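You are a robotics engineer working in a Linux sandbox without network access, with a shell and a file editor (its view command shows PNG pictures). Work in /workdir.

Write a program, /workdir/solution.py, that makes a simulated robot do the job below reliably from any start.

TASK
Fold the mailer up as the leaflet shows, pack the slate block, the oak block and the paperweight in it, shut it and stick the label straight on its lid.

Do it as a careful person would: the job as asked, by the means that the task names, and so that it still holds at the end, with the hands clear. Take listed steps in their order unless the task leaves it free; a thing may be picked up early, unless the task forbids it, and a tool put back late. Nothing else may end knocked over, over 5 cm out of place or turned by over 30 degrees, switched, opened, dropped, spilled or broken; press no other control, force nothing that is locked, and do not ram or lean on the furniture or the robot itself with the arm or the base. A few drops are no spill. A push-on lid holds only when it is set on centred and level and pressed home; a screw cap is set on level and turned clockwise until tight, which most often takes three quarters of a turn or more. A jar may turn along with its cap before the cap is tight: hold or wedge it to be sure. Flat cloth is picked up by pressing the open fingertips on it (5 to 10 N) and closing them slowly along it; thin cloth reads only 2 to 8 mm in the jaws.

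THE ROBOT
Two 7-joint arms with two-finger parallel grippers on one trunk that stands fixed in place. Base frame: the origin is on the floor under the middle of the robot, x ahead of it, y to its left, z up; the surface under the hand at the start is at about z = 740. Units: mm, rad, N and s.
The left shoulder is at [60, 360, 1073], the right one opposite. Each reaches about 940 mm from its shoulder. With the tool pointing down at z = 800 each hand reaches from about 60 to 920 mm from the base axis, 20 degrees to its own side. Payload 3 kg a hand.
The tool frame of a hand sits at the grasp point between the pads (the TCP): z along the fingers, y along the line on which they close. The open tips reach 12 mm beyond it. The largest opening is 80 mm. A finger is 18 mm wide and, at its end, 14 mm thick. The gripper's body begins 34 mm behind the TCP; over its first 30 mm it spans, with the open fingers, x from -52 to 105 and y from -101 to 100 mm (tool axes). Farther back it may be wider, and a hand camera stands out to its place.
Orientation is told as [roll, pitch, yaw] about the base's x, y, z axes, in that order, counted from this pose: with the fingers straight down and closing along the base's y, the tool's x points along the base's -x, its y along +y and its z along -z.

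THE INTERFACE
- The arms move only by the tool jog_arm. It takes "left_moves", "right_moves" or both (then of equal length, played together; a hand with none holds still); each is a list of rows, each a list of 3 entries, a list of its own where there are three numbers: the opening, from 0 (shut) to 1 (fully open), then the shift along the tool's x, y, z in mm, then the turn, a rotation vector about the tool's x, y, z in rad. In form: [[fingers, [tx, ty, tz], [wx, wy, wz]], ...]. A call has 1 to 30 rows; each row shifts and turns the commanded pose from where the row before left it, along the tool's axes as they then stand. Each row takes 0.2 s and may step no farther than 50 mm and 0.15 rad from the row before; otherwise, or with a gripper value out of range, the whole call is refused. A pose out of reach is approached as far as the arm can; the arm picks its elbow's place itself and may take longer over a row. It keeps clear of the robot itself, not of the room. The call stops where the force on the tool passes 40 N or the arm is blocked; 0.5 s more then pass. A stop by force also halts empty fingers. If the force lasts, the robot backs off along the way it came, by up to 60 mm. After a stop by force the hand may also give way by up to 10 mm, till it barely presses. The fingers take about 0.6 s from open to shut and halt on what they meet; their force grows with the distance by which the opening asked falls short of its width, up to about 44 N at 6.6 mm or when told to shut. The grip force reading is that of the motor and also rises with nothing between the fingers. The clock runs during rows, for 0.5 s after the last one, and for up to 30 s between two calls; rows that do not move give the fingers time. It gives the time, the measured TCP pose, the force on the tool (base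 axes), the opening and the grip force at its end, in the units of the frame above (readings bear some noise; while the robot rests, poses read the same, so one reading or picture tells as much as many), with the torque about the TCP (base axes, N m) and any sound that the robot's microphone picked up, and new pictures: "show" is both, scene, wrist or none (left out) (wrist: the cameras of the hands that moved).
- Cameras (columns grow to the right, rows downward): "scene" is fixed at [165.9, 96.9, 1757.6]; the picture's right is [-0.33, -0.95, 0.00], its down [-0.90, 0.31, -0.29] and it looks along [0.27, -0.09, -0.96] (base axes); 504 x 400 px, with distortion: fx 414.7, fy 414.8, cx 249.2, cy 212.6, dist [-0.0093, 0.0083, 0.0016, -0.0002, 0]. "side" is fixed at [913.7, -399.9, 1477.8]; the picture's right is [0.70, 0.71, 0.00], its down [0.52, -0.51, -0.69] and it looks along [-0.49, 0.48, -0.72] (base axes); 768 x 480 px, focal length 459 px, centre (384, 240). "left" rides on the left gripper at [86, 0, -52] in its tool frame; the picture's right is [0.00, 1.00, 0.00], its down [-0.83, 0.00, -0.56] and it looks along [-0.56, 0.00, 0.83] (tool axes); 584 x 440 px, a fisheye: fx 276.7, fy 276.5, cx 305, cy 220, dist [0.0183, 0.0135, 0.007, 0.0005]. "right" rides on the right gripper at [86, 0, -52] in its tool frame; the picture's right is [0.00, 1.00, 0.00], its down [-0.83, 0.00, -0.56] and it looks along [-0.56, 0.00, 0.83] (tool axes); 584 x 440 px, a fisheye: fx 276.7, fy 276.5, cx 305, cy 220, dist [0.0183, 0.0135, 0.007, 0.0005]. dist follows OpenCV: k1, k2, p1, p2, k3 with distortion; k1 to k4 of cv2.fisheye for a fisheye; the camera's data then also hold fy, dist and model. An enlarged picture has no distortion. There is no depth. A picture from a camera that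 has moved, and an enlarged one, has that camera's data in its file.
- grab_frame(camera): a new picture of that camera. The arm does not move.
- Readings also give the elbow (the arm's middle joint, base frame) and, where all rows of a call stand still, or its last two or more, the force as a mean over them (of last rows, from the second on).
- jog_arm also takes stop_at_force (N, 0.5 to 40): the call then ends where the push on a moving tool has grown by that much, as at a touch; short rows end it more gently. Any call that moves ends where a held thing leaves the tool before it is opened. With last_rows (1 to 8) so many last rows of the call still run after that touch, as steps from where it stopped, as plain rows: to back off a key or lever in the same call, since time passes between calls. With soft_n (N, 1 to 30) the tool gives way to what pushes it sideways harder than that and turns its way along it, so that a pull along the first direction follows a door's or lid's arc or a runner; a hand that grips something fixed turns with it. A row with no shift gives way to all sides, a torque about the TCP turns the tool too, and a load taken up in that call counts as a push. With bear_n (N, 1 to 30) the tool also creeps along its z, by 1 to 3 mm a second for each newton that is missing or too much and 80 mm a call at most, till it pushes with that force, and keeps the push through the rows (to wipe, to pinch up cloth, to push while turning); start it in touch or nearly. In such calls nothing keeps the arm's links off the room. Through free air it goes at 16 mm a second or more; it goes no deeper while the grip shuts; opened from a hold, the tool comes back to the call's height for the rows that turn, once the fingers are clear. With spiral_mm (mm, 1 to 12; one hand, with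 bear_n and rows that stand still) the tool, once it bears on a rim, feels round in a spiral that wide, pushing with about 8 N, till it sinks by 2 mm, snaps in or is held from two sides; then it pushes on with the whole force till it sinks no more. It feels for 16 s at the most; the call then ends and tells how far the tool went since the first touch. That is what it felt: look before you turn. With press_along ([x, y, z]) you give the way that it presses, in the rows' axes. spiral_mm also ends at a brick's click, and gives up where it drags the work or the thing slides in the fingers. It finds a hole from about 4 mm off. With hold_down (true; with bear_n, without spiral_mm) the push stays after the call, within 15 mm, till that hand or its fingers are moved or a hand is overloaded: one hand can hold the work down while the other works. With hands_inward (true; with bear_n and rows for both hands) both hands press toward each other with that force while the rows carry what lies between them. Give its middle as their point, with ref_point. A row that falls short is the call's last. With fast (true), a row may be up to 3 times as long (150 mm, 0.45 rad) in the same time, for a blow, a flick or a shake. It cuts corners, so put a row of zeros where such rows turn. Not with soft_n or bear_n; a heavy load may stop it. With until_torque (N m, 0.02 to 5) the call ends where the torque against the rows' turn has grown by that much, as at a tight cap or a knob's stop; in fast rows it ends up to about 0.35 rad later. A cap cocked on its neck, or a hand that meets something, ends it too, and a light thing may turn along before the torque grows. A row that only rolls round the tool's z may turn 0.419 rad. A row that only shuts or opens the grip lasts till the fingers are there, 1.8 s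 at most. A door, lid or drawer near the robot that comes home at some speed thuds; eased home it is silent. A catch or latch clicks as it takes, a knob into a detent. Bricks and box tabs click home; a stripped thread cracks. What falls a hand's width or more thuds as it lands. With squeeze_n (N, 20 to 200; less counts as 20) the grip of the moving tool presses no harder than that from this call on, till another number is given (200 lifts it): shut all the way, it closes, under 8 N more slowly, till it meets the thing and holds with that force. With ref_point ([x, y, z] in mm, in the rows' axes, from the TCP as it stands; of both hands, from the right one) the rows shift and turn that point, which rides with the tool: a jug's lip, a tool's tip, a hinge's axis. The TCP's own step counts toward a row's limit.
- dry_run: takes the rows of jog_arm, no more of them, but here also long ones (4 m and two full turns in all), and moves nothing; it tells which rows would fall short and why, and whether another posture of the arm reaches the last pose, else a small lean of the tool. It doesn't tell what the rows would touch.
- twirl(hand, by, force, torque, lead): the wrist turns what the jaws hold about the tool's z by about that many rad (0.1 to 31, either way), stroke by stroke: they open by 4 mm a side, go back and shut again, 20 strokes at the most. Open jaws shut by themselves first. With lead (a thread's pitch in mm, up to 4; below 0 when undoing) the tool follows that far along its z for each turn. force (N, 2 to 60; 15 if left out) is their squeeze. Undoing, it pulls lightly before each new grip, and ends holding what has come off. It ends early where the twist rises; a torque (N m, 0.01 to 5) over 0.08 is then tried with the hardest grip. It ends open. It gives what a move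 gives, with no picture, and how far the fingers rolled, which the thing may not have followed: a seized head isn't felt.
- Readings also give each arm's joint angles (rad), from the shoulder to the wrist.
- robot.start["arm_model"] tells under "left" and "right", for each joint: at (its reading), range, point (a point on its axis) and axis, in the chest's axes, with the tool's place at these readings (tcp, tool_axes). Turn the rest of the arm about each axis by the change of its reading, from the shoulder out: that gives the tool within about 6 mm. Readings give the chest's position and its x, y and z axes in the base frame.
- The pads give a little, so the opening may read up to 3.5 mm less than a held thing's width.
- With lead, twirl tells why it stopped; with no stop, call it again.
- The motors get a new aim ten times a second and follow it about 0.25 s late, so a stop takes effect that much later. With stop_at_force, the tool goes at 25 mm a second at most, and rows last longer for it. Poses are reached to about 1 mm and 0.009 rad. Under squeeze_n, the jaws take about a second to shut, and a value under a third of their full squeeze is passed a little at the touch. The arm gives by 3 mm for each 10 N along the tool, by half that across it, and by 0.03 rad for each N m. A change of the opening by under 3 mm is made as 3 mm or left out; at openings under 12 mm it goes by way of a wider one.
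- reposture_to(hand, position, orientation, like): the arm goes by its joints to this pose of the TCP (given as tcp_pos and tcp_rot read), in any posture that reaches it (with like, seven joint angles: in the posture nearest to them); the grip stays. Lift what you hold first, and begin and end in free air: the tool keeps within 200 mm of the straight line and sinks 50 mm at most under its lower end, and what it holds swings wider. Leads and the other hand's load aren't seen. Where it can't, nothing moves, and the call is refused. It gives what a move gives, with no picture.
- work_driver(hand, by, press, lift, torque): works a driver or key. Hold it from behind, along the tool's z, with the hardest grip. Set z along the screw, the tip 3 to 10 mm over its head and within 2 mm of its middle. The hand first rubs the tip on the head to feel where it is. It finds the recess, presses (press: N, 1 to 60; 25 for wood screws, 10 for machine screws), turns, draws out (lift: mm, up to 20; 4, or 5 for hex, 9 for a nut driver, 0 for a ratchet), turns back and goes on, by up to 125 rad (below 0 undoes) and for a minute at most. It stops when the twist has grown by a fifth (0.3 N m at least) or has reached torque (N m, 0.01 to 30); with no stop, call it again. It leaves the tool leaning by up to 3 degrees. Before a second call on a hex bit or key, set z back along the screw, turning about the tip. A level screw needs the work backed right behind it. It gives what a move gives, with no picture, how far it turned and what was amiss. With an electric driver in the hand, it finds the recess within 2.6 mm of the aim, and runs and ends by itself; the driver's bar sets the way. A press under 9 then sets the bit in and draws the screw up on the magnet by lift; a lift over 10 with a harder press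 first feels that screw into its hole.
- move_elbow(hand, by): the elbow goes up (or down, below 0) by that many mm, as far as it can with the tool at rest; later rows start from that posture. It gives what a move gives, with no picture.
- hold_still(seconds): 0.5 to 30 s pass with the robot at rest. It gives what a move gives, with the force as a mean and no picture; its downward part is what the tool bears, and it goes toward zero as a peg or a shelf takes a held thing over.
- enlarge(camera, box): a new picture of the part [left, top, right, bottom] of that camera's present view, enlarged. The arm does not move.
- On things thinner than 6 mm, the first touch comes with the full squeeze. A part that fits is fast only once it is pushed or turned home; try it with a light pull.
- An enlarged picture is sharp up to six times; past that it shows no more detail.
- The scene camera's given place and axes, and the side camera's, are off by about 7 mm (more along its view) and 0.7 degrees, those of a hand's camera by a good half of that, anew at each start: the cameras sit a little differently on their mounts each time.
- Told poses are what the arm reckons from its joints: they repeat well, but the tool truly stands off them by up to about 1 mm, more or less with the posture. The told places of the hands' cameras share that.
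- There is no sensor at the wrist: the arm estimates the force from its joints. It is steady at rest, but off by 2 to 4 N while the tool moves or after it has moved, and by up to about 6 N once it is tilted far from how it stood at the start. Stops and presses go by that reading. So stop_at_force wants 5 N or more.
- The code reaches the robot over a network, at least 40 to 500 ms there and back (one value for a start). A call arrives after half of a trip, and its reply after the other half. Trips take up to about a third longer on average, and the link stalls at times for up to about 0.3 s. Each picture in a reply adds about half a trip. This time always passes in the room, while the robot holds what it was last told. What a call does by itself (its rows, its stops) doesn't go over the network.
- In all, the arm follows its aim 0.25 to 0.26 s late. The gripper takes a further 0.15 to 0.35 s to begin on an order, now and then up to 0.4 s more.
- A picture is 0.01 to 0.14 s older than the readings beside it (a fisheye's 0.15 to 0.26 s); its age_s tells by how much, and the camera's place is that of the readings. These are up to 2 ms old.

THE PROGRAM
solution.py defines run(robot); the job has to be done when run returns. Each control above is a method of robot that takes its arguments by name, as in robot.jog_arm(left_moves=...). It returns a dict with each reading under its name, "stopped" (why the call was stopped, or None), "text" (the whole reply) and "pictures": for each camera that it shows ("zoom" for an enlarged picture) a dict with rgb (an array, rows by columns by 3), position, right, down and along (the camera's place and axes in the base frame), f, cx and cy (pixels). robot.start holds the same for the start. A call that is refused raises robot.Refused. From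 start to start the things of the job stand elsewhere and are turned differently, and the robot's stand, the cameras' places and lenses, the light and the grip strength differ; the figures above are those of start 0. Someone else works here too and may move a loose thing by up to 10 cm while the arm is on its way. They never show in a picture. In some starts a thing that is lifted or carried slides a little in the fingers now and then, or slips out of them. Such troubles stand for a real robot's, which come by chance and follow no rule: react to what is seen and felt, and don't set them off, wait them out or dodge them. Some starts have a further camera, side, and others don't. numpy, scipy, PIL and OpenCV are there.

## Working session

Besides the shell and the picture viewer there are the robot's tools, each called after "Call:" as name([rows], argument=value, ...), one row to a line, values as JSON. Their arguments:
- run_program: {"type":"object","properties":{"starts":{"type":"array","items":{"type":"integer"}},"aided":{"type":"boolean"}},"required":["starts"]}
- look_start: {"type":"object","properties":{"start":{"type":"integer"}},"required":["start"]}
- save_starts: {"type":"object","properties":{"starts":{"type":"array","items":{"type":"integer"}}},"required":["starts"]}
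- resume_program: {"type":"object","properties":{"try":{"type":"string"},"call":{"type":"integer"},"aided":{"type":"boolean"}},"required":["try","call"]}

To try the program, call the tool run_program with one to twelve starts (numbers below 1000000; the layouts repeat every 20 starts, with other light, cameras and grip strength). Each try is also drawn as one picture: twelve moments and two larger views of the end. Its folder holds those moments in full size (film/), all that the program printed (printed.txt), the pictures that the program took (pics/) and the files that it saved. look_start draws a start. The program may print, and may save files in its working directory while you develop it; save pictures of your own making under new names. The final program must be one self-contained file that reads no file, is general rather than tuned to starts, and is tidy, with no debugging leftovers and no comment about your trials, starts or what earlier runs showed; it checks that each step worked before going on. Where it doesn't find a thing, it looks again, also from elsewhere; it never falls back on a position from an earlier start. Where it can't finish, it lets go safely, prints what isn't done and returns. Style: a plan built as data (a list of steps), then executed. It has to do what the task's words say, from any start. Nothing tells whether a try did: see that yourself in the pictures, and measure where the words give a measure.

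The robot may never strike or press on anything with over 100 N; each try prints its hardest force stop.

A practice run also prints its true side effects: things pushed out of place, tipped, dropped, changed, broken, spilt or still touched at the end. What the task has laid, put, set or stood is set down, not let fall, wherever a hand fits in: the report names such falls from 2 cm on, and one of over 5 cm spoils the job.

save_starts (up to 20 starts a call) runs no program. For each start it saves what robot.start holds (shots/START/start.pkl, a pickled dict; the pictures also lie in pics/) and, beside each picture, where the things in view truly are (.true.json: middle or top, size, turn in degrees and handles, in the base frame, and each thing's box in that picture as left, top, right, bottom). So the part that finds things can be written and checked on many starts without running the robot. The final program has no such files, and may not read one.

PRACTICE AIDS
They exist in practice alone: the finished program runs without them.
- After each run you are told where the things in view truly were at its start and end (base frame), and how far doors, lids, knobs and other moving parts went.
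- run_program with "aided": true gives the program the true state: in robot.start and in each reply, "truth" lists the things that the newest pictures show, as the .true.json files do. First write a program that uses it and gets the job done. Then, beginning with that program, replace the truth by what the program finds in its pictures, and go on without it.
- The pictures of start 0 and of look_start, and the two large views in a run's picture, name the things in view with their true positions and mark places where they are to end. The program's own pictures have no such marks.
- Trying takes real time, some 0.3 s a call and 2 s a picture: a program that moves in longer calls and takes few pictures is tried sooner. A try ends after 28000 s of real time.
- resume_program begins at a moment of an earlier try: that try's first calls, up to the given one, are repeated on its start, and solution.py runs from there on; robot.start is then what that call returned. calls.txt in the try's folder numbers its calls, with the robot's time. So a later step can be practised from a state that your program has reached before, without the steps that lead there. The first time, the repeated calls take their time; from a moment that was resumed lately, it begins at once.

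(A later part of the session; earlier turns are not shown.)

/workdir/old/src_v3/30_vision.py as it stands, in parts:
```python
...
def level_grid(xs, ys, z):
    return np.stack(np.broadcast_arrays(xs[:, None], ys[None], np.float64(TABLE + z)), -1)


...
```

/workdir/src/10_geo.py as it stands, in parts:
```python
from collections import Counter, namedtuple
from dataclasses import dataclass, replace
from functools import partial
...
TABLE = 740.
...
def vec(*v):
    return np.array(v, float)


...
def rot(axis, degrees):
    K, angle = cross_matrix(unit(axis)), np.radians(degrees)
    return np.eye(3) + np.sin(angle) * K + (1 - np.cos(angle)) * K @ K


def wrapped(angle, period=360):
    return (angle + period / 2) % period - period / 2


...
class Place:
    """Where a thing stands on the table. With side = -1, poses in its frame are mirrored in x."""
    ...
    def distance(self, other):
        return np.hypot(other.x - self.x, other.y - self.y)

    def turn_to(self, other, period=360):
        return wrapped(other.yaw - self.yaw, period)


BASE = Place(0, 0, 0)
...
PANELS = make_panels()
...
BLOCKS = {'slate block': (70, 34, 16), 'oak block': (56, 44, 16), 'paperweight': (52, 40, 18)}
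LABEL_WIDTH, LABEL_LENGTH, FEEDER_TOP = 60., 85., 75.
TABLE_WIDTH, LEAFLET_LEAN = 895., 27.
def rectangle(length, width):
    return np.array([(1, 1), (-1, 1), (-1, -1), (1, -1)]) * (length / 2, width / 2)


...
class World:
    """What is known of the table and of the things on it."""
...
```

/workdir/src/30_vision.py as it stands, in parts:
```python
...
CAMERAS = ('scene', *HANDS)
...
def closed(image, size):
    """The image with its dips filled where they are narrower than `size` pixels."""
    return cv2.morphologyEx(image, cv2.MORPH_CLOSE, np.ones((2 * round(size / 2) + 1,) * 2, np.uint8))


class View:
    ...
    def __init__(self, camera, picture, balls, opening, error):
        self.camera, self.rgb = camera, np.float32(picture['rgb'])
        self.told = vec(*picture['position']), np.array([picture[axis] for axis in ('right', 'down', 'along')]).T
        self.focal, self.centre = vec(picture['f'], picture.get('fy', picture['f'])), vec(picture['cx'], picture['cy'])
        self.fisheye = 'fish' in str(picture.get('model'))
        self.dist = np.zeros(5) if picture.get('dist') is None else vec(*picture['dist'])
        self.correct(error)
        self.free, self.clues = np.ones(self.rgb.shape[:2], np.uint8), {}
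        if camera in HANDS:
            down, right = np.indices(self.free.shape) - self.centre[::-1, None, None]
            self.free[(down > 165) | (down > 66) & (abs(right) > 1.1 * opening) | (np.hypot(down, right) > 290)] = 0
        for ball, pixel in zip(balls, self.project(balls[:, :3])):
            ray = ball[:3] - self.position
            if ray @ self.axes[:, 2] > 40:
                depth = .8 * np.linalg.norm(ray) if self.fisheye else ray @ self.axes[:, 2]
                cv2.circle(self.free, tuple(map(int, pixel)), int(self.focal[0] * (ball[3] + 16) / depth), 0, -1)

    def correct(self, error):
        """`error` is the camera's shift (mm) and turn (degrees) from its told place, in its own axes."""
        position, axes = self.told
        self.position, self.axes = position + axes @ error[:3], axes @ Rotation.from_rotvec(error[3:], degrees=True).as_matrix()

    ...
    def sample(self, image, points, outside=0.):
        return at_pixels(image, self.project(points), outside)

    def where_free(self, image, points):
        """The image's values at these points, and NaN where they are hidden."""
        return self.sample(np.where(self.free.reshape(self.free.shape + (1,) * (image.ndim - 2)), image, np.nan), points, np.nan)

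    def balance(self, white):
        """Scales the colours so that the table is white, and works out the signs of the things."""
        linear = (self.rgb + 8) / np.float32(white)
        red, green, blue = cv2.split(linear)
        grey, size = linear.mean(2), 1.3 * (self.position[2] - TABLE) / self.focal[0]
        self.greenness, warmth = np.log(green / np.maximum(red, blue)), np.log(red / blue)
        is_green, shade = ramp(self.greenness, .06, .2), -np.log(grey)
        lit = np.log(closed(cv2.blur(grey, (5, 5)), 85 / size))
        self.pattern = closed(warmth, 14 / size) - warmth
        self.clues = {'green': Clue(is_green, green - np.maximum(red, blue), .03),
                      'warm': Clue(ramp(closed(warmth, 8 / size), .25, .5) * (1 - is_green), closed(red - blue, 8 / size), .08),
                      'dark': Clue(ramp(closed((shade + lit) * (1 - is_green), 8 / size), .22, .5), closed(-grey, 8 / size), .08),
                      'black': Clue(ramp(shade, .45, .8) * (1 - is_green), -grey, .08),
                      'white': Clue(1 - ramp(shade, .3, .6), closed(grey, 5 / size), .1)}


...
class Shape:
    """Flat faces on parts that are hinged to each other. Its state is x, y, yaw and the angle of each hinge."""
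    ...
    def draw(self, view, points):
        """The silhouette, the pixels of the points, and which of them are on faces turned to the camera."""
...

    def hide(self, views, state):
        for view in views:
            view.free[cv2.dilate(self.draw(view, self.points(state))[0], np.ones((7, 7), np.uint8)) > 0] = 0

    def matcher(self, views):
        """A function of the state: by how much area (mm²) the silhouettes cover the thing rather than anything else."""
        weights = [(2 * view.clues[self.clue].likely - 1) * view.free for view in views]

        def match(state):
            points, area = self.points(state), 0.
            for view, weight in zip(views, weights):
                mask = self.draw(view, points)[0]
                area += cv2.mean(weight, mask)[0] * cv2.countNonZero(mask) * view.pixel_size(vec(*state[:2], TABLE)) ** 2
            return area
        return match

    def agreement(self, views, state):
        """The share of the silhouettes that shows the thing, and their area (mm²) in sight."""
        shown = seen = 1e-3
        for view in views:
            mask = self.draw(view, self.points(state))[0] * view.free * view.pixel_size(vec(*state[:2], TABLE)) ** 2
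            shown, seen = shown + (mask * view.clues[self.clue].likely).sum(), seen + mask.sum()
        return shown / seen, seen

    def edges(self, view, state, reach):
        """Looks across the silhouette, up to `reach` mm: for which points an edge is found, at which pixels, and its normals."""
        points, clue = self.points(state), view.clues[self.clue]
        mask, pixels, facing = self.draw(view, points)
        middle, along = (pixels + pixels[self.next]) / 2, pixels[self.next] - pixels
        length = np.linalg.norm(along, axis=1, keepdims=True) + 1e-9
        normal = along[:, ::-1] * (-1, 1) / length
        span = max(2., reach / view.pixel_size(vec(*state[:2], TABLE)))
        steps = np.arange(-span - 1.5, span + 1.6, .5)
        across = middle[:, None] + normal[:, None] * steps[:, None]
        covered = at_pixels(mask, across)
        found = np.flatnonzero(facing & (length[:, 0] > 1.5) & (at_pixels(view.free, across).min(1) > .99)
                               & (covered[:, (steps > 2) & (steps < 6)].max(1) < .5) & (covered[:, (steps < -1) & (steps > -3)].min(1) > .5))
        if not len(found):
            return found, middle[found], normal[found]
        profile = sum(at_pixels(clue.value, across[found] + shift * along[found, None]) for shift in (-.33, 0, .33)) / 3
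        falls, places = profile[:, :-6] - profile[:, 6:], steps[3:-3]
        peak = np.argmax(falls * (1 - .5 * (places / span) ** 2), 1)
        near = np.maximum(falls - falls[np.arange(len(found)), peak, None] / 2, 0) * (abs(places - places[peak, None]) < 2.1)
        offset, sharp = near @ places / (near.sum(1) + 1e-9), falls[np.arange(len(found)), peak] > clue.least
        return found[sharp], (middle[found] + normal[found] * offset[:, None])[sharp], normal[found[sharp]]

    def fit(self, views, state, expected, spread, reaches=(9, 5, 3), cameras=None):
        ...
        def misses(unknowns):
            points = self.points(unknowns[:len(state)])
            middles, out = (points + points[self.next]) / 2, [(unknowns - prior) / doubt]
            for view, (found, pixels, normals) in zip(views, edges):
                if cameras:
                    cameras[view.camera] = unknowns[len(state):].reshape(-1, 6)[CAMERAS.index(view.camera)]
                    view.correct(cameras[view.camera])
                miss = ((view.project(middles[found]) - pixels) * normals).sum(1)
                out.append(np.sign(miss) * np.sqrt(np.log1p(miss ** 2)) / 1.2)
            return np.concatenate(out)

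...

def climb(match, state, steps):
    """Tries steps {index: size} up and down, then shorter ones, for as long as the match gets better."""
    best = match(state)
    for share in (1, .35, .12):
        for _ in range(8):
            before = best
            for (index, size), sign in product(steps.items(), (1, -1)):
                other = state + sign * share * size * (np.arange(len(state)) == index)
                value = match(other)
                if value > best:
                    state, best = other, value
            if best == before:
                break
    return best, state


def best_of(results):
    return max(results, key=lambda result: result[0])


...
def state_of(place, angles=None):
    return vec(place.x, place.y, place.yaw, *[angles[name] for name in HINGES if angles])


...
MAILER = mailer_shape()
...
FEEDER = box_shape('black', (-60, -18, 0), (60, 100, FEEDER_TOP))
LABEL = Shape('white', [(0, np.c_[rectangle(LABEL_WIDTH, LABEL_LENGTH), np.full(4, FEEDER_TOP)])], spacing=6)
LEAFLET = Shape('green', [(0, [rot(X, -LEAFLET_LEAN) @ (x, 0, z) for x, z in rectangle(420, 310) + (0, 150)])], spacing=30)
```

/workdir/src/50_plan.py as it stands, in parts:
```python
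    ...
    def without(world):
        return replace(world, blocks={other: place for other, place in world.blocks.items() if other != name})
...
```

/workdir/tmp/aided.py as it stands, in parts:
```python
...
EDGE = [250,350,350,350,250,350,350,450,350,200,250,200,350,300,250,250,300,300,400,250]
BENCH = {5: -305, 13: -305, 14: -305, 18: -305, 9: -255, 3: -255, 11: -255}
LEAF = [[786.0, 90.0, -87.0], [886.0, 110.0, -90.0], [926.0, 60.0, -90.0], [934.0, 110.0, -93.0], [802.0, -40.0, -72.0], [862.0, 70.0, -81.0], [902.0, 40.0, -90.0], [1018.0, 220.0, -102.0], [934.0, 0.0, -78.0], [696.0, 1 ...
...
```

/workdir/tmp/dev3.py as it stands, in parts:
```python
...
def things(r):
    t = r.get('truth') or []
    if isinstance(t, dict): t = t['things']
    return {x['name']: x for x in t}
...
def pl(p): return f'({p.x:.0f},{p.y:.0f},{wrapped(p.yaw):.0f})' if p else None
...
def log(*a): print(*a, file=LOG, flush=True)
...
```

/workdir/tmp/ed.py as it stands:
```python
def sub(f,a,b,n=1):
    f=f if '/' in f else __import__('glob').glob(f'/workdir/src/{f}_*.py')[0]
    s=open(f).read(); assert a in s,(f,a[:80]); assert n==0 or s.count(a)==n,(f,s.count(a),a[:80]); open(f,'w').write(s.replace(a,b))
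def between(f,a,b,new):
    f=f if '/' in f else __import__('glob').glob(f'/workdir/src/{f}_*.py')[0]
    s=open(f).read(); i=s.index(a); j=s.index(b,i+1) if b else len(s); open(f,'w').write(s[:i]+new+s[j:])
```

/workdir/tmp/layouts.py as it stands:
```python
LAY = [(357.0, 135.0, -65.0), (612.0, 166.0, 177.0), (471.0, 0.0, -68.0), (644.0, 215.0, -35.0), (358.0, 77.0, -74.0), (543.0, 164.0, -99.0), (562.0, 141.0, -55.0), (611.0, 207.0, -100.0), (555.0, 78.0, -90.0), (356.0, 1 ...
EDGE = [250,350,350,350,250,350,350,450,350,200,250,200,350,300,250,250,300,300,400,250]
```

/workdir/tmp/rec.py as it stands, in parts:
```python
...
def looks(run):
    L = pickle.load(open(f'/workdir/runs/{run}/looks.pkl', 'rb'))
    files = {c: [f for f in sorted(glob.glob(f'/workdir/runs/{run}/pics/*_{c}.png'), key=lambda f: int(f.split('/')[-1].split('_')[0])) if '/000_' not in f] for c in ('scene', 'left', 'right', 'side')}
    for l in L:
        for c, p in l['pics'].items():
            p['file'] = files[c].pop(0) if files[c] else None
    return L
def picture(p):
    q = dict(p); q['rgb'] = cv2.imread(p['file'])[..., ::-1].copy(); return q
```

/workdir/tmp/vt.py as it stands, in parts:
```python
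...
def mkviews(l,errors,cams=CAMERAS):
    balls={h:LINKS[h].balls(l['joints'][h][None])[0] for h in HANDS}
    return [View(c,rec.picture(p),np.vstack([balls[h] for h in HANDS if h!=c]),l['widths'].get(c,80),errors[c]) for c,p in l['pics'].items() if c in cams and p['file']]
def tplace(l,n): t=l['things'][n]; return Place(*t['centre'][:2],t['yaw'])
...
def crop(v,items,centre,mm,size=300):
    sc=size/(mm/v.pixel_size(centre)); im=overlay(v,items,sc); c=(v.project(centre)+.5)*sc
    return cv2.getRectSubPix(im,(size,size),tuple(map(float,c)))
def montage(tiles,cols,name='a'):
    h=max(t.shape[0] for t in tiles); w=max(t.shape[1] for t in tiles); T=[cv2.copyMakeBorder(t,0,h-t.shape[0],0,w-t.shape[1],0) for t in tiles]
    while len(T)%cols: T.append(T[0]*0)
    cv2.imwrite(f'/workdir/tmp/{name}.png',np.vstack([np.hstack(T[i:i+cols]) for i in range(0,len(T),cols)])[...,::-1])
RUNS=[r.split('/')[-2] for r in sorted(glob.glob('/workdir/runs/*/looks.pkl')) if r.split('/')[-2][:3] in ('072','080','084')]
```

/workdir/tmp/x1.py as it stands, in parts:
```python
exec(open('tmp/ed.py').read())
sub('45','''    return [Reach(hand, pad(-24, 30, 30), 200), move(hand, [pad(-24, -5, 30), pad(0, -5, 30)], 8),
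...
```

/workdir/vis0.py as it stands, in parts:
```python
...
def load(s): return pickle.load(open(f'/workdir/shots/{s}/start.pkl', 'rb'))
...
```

```bash
cd /workdir && python3 - <<'EOF'
exec(open('tmp/ed.py').read())
between('30','    def balance(self, white):','        red, green, blue = cv2.split(linear)','''    def table_white(self):
        """The colour of the brighter part of the table's middle or, where that is out of sight, of the picture."""
        colours = self.where_free(self.rgb, level_grid(np.arange(460, 760, 8.), np.arange(-240, 520, 8.), 0)).reshape(-1, 3)
        colours = colours[np.isfinite(colours[:, 0])]
        if len(colours) < 400:
            colours = self.rgb[self.free > 0]
        return np.median(colours[colours[:, 0] >= np.percentile(colours[:, 0], 55)], 0)

    def find_clues(self):
        """Scales the colours so that the table is white, and works out the signs of the things."""
        linear = (self.rgb + 8) / np.float32(self.table_white() + 8)
''')
sub('30',"self.free, self.clues = np.ones(self.rgb.shape[:2], np.uint8), {}","self.free = np.ones(self.rgb.shape[:2], np.uint8)")
sub('30',"""int(self.focal[0] * (ball[3] + 16) / depth), 0, -1)
""","""int(self.focal[0] * (ball[3] + 16) / depth), 0, -1)
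        self.find_clues()
""")
sub('30',"        self.pattern = closed(warmth, 14 / size) - warmth\n","        self.pattern, self.pallor = closed(warmth, 14 / size) - warmth, np.where(is_green < .3, np.log(blue), np.nan)\n")
EOF
sed -n '/def table_white/,/^# For each/p' src/30_vision.py; cat tmp/ed.py
cat > src/35_eyes.py <<'EOF'
# ================================================================ finding the things

def table_edge(views, xs, ys, axis):
    """Where, along x or y, the dark gap beside the table gives way to its top."""
    steps = []
    for view in views:
        pale = np.moveaxis(view.where_free(np.clip(view.pallor, -.55, -.15), level_grid(xs, ys, 0)), axis, 0)
        steps.append(pale[4:] - pale[:-4])
    steps = np.hstack(steps)
    seen = np.isfinite(steps).sum(1)
    strength = np.nansum(steps, 1) / np.maximum(seen, .5 * seen.max())
    return (xs, ys)[axis][2 + np.argmax(np.convolve(strength, (1, 2, 1), 'same'))]


def find_leaflet(views, edge):
    """By its two rows of five green drawings, with white paper above and below each."""
    marks = np.array([(x, 0, z + beside) for beside in (0, -52, 62) for x in range(-160, 161, 80) for z in (58, 190)])
    grid = level_grid(np.arange(edge + 400, edge + 760, 8.), np.arange(-200, 400, 10.), 0).reshape(-1, 3)
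    maps = [cv2.GaussianBlur(np.clip(view.greenness, -.15, .3), (0, 0), view.focal[0] / 120) for view in views]
    results = []
    for yaw in range(-120, -59, 3):
        points = grid[:, None] + marks @ Place(0, 0, yaw, lean=LEAFLET_LEAN).axes.T
        green = np.array([view.where_free(image, points) for view, image in zip(views, maps)]).reshape(len(views), -1, 3, 10)
        scores = np.nansum(green[:, :, 0] - green[:, :, 1:].max(2), (0, 2))
        results.append((scores.max(), Place(*grid[scores.argmax(), :2], yaw, lean=LEAFLET_LEAN)))
    return best_of(results)[1]


def blobs(views, clue, xs, ys, z, size, count):
    """The middles of the clearest patches of about that size, on a level grid."""
    maps = np.array([view.where_free(view.clues[clue].likely, level_grid(xs, ys, z)) for view in views])
    likely = np.float32(np.nansum(maps, 0) / (np.isfinite(maps).sum(0) + .3))
    cells = round(size / (xs[1] - xs[0]))
    score = cv2.blur(likely, (cells,) * 2, borderType=cv2.BORDER_CONSTANT) - .5 * cv2.blur(likely, (3 * cells,) * 2)
    middles = []
    while len(middles) < count and score.max() > .15:
        i, j = np.unravel_index(score.argmax(), score.shape)
        middles.append((xs[i], ys[j]))
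        cv2.circle(score, (int(j), int(i)), round(1.1 * cells), 0, -1)
    return middles


def search_mailer(views, angles, xs, ys):
    """Anywhere on the table and turned any way, with these folds."""
    match, middle = MAILER.matcher(views), MAILER.points(state_of(BASE, angles)).mean(0) * (1, 1, 0)
    states = [state_of(Place(*(spot - (rot(Z, yaw) @ middle)[:2]), yaw), angles)
              for spot in blobs(views, 'green', xs, ys, 0, 250, 1) for yaw in range(0, 360, 15)]
    return [climb(match, state, {0: 30, 1: 30, 2: 8}) for state in sorted(states, key=match)[-5:]]
EOF
cat > tmp/v1.py <<'EOF'
exec(open('/workdir/tmp/vt.py').read())
E={c:np.zeros(6) for c in CAMERAS}
for r in RUNS:
    L=rec.looks(r); n=int(r.split('start')[1])%20
    V0=mkviews(L[0],E); V=[v for l in L[:4] for v in mkviews(l,E)]
    out=[]
    for W in (V0,V):
        W=[v for v in W if v.camera!='left']
        e=table_edge(W,np.arange(130,560,5.),np.arange(-240,500,10.),0)
        b=table_edge(W,np.arange(e+30,e+450,10.),np.arange(-430,-170,5.),1)
        out+=[e-EDGE[n],b-BENCH.get(n,-355)]
    print(r,EDGE[n],out)
EOF
python3 tmp/v1.py 2>&1 | grep -v Warn
```

```text
    def table_white(self):
        """The colour of the brighter part of the table's middle or, where that is out of sight, of the picture."""
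        colours = self.where_free(self.rgb, level_grid(np.arange(460, 760, 8.), np.arange(-240, 520, 8.), 0)).reshape(-1, 3)
        colours = colours[np.isfinite(colours[:, 0])]
        if len(colours) < 400:
            colours = self.rgb[self.free > 0]
        return np.median(colours[colours[:, 0] >= np.percentile(colours[:, 0], 55)], 0)

    def find_clues(self):
        """Scales the colours so that the table is white, and works out the signs of the things."""
        linear = (self.rgb + 8) / np.float32(self.table_white() + 8)
        red, green, blue = cv2.split(linear)
        grey, size = linear.mean(2), 1.3 * (self.position[2] - TABLE) / self.focal[0]
        self.greenness, warmth = np.log(green / np.maximum(red, blue)), np.log(red / blue)
        is_green, shade = ramp(self.greenness, .06, .2), -np.log(grey)
        lit = np.log(closed(cv2.blur(grey, (5, 5)), 85 / size))
        self.pattern, self.pallor = closed(warmth, 14 / size) - warmth, np.where(is_green < .3, np.log(blue), np.nan)
        self.clues = {'green': Clue(is_green, green - np.maximum(red, blue), .03),
                      'warm': Clue(ramp(closed(warmth, 8 / size), .25, .5) * (1 - is_green), closed(red - blue, 8 / size), .08),
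                      'dark': Clue(ramp(closed((shade + lit) * (1 - is_green), 8 / size), .22, .5), closed(-grey, 8 / size), .08),
                      'black': Clue(ramp(shade, .45, .8) * (1 - is_green), -grey, .08),
                      'white': Clue(1 - ramp(shade, .3, .6), closed(grey, 5 / size), .1)}


# For each pixel: how likely it shows a thing, a value that falls across the thing's outline, and the least fall that counts.
def sub(f,a,b,n=1):
    f=f if '/' in f else __import__('glob').glob(f'/workdir/src/{f}_*.py')[0]
    s=open(f).read(); assert a in s,(f,a[:80]); assert n==0 or s.count(a)==n,(f,s.count(a),a[:80]); open(f,'w').write(s.replace(a,b))
def between(f,a,b,new):
    f=f if '/' in f else __import__('glob').glob(f'/workdir/src/{f}_*.py')[0]
    s=open(f).read(); i=s.index(a); j=s.index(b,i+1) if b else len(s); open(f,'w').write(s[:i]+new+s[j:])
Traceback (most recent call last):
  File "/workdir/tmp/v1.py", line 11, in <module>
    out+=[e-EDGE[n],b-BENCH.get(n,-355)]
                      ^^^^^
NameError: name 'BENCH' is not defined
```

```bash
cd /workdir && (sed -n '3,4p' tmp/aided.py >> tmp/layouts.py); tail -2 tmp/layouts.py | cut -c1-100; python3 tmp/v1.py 2>&1 | grep -v Warn
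```

```text
BENCH = {5: -305, 13: -305, 14: -305, 18: -305, 9: -255, 3: -255, 11: -255}
LEAF = [[786.0, 90.0, -87.0], [886.0, 110.0, -90.0], [926.0, 60.0, -90.0], [934.0, 110.0, -93.0], [8
072_start0 250 [np.float64(-5.0), np.float64(0.0), np.float64(0.0), np.float64(-5.0)]
072_start12 350 [np.float64(-10.0), np.float64(5.0), np.float64(0.0), np.float64(0.0)]
072_start13 300 [np.float64(-5.0), np.float64(0.0), np.float64(0.0), np.float64(0.0)]
072_start8 350 [np.float64(0.0), np.float64(0.0), np.float64(-5.0), np.float64(0.0)]
080_start21 350 [np.float64(-5.0), np.float64(-5.0), np.float64(5.0), np.float64(-5.0)]
080_start23 350 [np.float64(-5.0), np.float64(0.0), np.float64(0.0), np.float64(0.0)]
080_start29 200 [np.float64(-10.0), np.float64(10.0), np.float64(-5.0), np.float64(10.0)]
080_start31 200 [np.float64(0.0), np.float64(0.0), np.float64(0.0), np.float64(5.0)]
080_start36 300 [np.float64(10.0), np.float64(5.0), np.float64(5.0), np.float64(-5.0)]
084_start22 350 [np.float64(10.0), np.float64(0.0), np.float64(5.0), np.float64(0.0)]
084_start27 450 [np.float64(-5.0), np.float64(15.0), np.float64(0.0), np.float64(10.0)]
084_start33 300 [np.float64(-15.0), np.float64(-5.0), np.float64(-5.0), np.float64(-5.0)]
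084_start38 400 [np.float64(0.0), np.float64(10.0), np.float64(0.0), np.float64(5.0)]
084_start41 350 [np.float64(5.0), np.float64(-10.0), np.float64(5.0), np.float64(-10.0)]
084_start44 250 [np.float64(-10.0), np.float64(0.0), np.float64(0.0), np.float64(0.0)]
```

```bash
cd /workdir && python3 - <<'EOF'
exec(open('tmp/ed.py').read())
sub('10','from dataclasses import','from copy import copy\nfrom dataclasses import')
between('30','    def hide(self, views, state):','    def matcher(','')
between('30','    def agreement(self, views, state):','    def edges(','''    def sureness(self, view, state):
        """The share of the silhouette that shows the thing, times the share of its outline that lies on edges."""
        mask, (found, _, _, tested) = self.draw(view, self.points(state))[0] * view.free, self.edges(view, state, 2)
        return cv2.mean(view.clues[self.clue].likely, mask)[0] * len(found) / (tested + 4)

''')
sub('30','''"""Looks across the silhouette, up to `reach` mm: for which points an edge is found, at which pixels, and its normals."""''','''"""Looks across the silhouette, up to `reach` mm: for which points an edge is found, at which pixels,
        its normals, and how many points were in sight."""''')
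sub('30',"return found, middle[found], normal[found]\n","return found, middle[found], normal[found], 0\n")
sub('30',"normal[found[sharp]]\n","normal[found[sharp]], len(found)\n")
sub('30',"(found, pixels, normals) in zip(views, edges)","(found, pixels, normals, _) in zip(views, edges)")
sub('30',"def climb(match, state, steps):",'''def without(views, *things):
    """These views with the things, each a shape and its place, blotted out."""
    views = [copy(view) for view in views]
    for view, (shape, place) in product(views, things):
        view.free = view.free * (cv2.dilate(shape.draw(view, shape.points(state_of(place)))[0], np.ones((7, 7), np.uint8)) == 0)
    return views


def climb(match, state, steps):''')
sub('30',"LABEL = Shape('white', [(0, np.c_[rectangle(LABEL_WIDTH, LABEL_LENGTH), np.full(4, FEEDER_TOP)])], spacing=6)\n",
"LABEL, LID_LABEL = (Shape('white', [(0, np.c_[rectangle(LABEL_WIDTH, LABEL_LENGTH), np.full(4, z)])], spacing=6) for z in (FEEDER_TOP, 69))\n")
between('35','def blobs(',None,'''def blobs(views, world, clue, z, size, count):
    """The middles of the clearest patches of about that size on the table."""
    xs, ys = np.arange(world.edge - 20, world.leaflet.x + 100, 5.), world.bench + np.arange(10, TABLE_WIDTH, 5.)
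    maps = np.array([view.where_free(view.clues[clue].likely, level_grid(xs, ys, z)) for view in views])
    likely, cells = np.float32(np.nansum(maps, 0) / (np.isfinite(maps).sum(0) + .3)), size // 5
    score = cv2.blur(likely, (cells,) * 2, borderType=cv2.BORDER_CONSTANT) - .8 * cv2.blur(likely, (2 * cells,) * 2)
    middles = []
    while len(middles) < count and score.max() > .03:
        i, j = np.unravel_index(score.argmax(), score.shape)
        middles.append(vec(xs[i], ys[j], 0))
        cv2.circle(score, (int(j), int(i)), cells, 0, -1)
    return middles


def turned_about(spot, middle, step, span=360):
    """Places, turned every way, that put the `middle` of a thing on the spot."""
    return [Place(*(spot - rot(Z, yaw) @ middle)[:2], yaw) for yaw in range(0, span, step)]


def search_mailer(views, world, angles):
    """Likely states anywhere on the table, with these folds."""
    match, middle = MAILER.matcher(views), MAILER.points(state_of(BASE, angles)).mean(0)
    states = [state_of(place, angles) for spot in blobs(views, world, 'green', middle[2] - TABLE, 250, 1)
              for place in turned_about(spot, middle, 15)]
    return sorted(states, key=match)[-5:]


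def block_near(views, name, places):
    """How sure it is that the block lies near one of these places, and just where."""
    shape, (length, width, height) = BLOCK_SHAPES[name], BLOCKS[name]
    match = shape.matcher(views)
    state = climb(match, max(map(state_of, places), key=match), {0: 6, 1: 6, 2: 12})[1]
    place = Place(*shape.fit(views, state, state, vec(5, 5, 10), (5, 3)))
    sureness, view = best_of([(shape.sureness(view, state_of(place)), view) for view in views])
    top = place.points([(x * length, y * width, height) for x in np.linspace(-.3, .3, 15) for y in np.linspace(-.3, .3, 11)])
    DEBUG.append((sureness, view.camera, view.sample(view.pattern, top).mean(), view.sample(view.clues['warm'].value, top).mean()))
    return sureness, place


DEBUG = []
''')
EOF
cat > tmp/v1.py <<'EOF'
exec(open('/workdir/tmp/vt.py').read())
CAL={}
for r in RUNS:
    t0=time.time()
    L=rec.looks(r); n=int(r.split('start')[1])%20
    E={c:np.zeros(6) for c in CAMERAS}
    V=[v for l in L[:4] for v in mkviews(l,E)]
    w=World(BASE,dict.fromkeys(PANELS,0.),{},BASE,EDGE[n],BENCH.get(n,-355),Place(*LEAF[n],lean=27))
    W=without(V,(LEAFLET,w.leaflet)); match=MAILER.matcher(W)
    st=best_of([climb(match,s,{0:30,1:30,2:8}) for s in search_mailer(W,w,w.angles)])[1]
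    st=MAILER.fit(W,st,st,np.r_[50,50,20,np.full(16,.1)],(20,12,6,3),E)
    for v in V: v.correct(E[v.camera])
    W=without(V,(LEAFLET,w.leaflet),(FEEDER,tplace(L[3],'label')))
    CAL[r]=E; T=tplace(L[3],'mailer')
    print(r,(st[:2]-(T.x,T.y)),round(wrapped(st[2]-T.yaw),1),[round(MAILER.sureness(v,st),2) for v in W],f'{time.time()-t0:.0f}s')
    for name in ('slate block','oak block'):
        out=[]
        for spot in blobs(W,w,BLOCK_SHAPES[name].clue,10,40,4):
            s,p=block_near(W,name,turned_about(spot,0*X,20,180)); d=DEBUG[-1]
            who=[b for b in BLOCKS if tplace(L[3],b).distance(p)<15]
            out.append(f"{who[0][0] if who else pl(p)}:{s:.2f}{d[1][0]} p{d[2]:.2f}"+(f" d{tplace(L[3],who[0]).distance(p):.1f},{tplace(L[3],who[0]).turn_to(p,180):.0f}" if who else ''))
        print('    ',name[0],' | '.join(out))
pickle.dump(CAL,open('/workdir/tmp/cal.pkl','wb'))
EOF
python3 tmp/v1.py 2>&1 | grep -v Warn
```

```text
072_start0 [33.3 56.2] -110.2 [0.25, 0.19, 0.26, 0.27, 0.27, 0.27, 0.25, 0.24, 0.27, 0.29] 6s
     s s:0.84l p0.04 d3.0,-0 | p:0.53l p0.20 d10.2,-1 | s:0.84l p0.04 d3.0,-0 | o:0.54l p0.07 d2.3,2
     o o:0.77r p0.02 d2.3,-1 | p:0.62l p0.21 d4.0,-1 | p:0.44l p0.13 d9.0,86 | o:0.77r p0.02 d2.3,-1
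072_start12 [-0.8 -0.4] 0.4 [0.94, 0.94, 0.95, 0.95, 0.94, 0.95, 0.95, 0.94, 0.94, 0.94] 5s
     s p:0.54l p0.12 d8.1,-2 | s:0.88r p0.03 d0.6,-0 | s:0.88r p0.03 d0.6,-0 | o:0.41l p0.04 d8.4,-0
     o o:0.80r p0.13 d0.9,0 | p:0.71r p0.50 d1.9,2 | p:0.71r p0.50 d1.8,2 | o:0.80r p0.13 d0.9,0
072_start13 [0.6 0.3] -0.4 [0.94, 0.91, 0.94, 0.95, 0.94, 0.95, 0.93, 0.94, 0.93, 0.94] 5s
     s s:0.88r p0.03 d1.0,-0 | p:0.52l p0.22 d4.9,0 | s:0.89r p0.03 d1.0,-0 | o:0.38l p0.10 d6.7,-1
     o o:0.80r p0.09 d1.5,-1 | p:0.71l p0.25 d1.8,-3 | o:0.64l p0.09 d8.4,-87 | p:0.71l p0.25 d1.8,-3
072_start8 [-0.5 -0.3] -0.9 [0.92, 0.94, 0.94, 0.95, 0.94, 0.95, 0.94, 0.94, 0.94, 0.95] 4s
     s s:0.84r p0.04 d3.9,-0 | p:0.74r p0.06 d5.9,-1 | s:0.84r p0.04 d3.9,-0 | (775,-115,76):0.74l p0.01
     o o:0.77r p0.05 d3.0,0 | p:0.71r p0.31 d2.7,-0 | o:0.77r p0.05 d3.0,0 | p:0.71r p0.31 d2.7,0
080_start21 [0.7 0.3] 0.3 [0.93, 0.95, 0.94, 0.94, 0.93, 0.94, 0.92, 0.94, 0.93, 0.93] 5s
     s p:0.45r p0.25 d3.9,-2 | s:0.85r p0.04 d3.0,-0 | s:0.85r p0.04 d3.0,-0 | o:0.39l p0.03 d9.6,-0
     o o:0.77r p0.05 d4.2,-0 | p:0.68r p0.29 d2.8,0 | o:0.77r p0.05 d4.3,-0 | p:0.68r p0.29 d3.0,0
080_start23 [-0.7 -0.6] 0.0 [0.94, 0.93, 0.95, 0.94, 0.91, 0.95, 0.92, 0.94, 0.88, 0.93] 4s
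     s s:0.84r p0.03 d1.5,0 | p:0.50r p0.32 d9.8,-0 | s:0.84r p0.03 d1.5,0 | o:0.35r p0.12 d6.6,-67
     o o:0.77l p0.08 d0.9,0 | p:0.71l p0.29 d1.3,-3 | o:0.77l p0.08 d0.9,0 | (423,-280,170):0.48s p0.04
080_start29 [ 0.4 -0.1] -0.5 [0.94, 0.95, 0.92, 0.95, 0.92, 0.93, 0.94, 0.94, 0.9, 0.92] 5s
     s s:0.84r p0.02 d1.3,0 | s:0.84r p0.02 d1.3,0 | p:0.46r p0.21 d8.3,1 | (761,-33,12):0.04r p0.05
     o o:0.74r p0.03 d1.3,-1 | p:0.65r p0.26 d0.9,0 | o:0.74r p0.03 d1.3,-1 | p:0.46l p0.06 d6.9,-82
080_start31 [-0.7 -0.9] 0.5 [0.92, 0.93, 0.92, 0.95, 0.94, 0.92, 0.91, 0.93, 0.92, 0.92] 4s
     s s:0.87r p0.04 d1.9,1 | s:0.86r p0.04 d1.9,1 | p:0.50r p0.31 d7.3,1 | o:0.30l p0.03 d9.2,66
     o o:0.77r p0.16 d1.7,-1 | p:0.70r p0.32 d1.6,-2 | p:0.57r p0.40 d1.3,63 | (346,-284,-180):0.67r p0.01
080_start36 [-0.  -0.7] -0.2 [0.91, 0.95, 0.95, 0.94, 0.95, 0.94, 0.95, 0.93, 0.94, 0.94] 4s
     s s:0.84r p0.04 d1.8,0 | p:0.48r p0.30 d8.7,-1 | s:0.84r p0.04 d1.8,0 | o:0.45l p0.02 d1.4,53
     o o:0.76r p0.12 d2.0,-1 | p:0.71r p0.34 d1.7,2 | p:0.72r p0.31 d1.7,1 | o:0.76r p0.12 d2.0,-1
084_start22 [123.5   4.8] 145.6 [0.29, 0.16, 0.21, 0.26, 0.21, 0.22, 0.21, 0.23, 0.24, 0.23] 6s
     s s:0.83l p0.03 d2.5,-0 | s:0.83l p0.03 d2.4,-0 | p:0.49l p0.16 d8.7,-1 | o:0.40l p0.07 d3.1,15
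     o o:0.80r p0.05 d1.3,2 | p:0.59r p0.36 d0.9,-1 | p:0.59r p0.36 d1.0,-1 | o:0.80r p0.05 d1.2,1
084_start27 [-0.6  0.8] -0.0 [0.95, 0.93, 0.92, 0.94, 0.91, 0.94, 0.91, 0.95, 0.94, 0.9] 4s
     s s:0.86r p0.04 d2.0,-1 | s:0.86r p0.04 d2.0,-1 | p:0.32s p0.17 d7.4,0 | o:0.52l p0.09 d9.0,4
     o o:0.77r p0.06 d0.9,-1 | p:0.66l p0.14 d1.8,-2 | p:0.66l p0.14 d1.8,-2 | o:0.77r p0.06 d0.9,-1
084_start33 [-0.3  1.3] -0.5 [0.94, 0.94, 0.91, 0.94, 0.93, 0.94, 0.92, 0.94, 0.94, 0.92] 5s
     s s:0.83r p0.02 d1.7,-0 | s:0.83r p0.02 d1.7,-0 | p:0.39r p0.25 d8.1,1 | o:0.27l p0.04 d6.3,1
     o o:0.73r p0.04 d1.4,-2 | p:0.59r p0.27 d1.1,-3 | o:0.62l p0.06 d5.4,-86 | p:0.59r p0.27 d1.1,-3
084_start38 [ 0.2 -0.2] 0.0 [0.95, 0.92, 0.0, 0.95, 0.94, 0.94, 0.89, 0.95, 0.94, 0.94] 4s
     s s:0.82r p0.03 d1.4,0 | s:0.82r p0.03 d1.4,0 | p:0.53r p0.20 d9.8,-2 | o:0.48r p0.04 d8.0,69
     o o:0.73r p0.07 d1.4,0 | p:0.65r p0.24 d2.2,2 | o:0.73r p0.07 d1.3,0 | p:0.65r p0.24 d1.9,3
084_start41 [0.9 0.2] 0.1 [0.95, 0.94, 0.96, 0.94, 0.93, 0.94, 0.93, 0.94, 0.92, 0.93] 4s
     s s:0.84r p0.04 d2.1,-0 | p:0.47l p0.18 d8.2,-1 | s:0.84r p0.04 d2.1,-0 | o:0.45l p0.03 d5.0,62
     o o:0.72r p0.04 d2.3,-0 | p:0.67r p0.23 d1.2,2 | o:0.72r p0.04 d2.2,-0 | p:0.67r p0.23 d1.1,2
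084_start44 [-1.1  0.1] 0.4 [0.94, 0.93, 0.91, 0.96, 0.91, 0.95, 0.94, 0.94, 0.95, 0.92] 4s
     s s:0.90r p0.05 d0.6,1 | p:0.64l p0.13 d7.1,3 | s:0.90r p0.05 d0.6,1 | (863,165,-0):0.31l p0.02
     o o:0.78r p0.06 d2.4,1 | p:0.70l p0.32 d0.9,1 | p:0.71l p0.32 d1.0,1 | o:0.77r p0.06 d2.4,1
```

```bash
cd /workdir && cat > tmp/v2.py <<'EOF'
exec(open('/workdir/tmp/vt.py').read())
CAL=pickle.load(open('/workdir/tmp/cal.pkl','rb'))
L=rec.looks('072_start8'); E=CAL['072_start8']
V=[v for l in L[:4] for v in mkviews(l,E)]
print({b:pl(tplace(L[3],b)) for b in BLOCKS})
p=Place(775,-115,76)
montage([crop(v,[(BLOCK_SHAPES['slate block'],state_of(p))],p.origin,300) for v in V],5)
EOF
python3 tmp/v2.py
```

```text
{'slate block': '(777,-94,-9)', 'oak block': '(777,-162,4)', 'paperweight': '(607,-241,-11)'}
```

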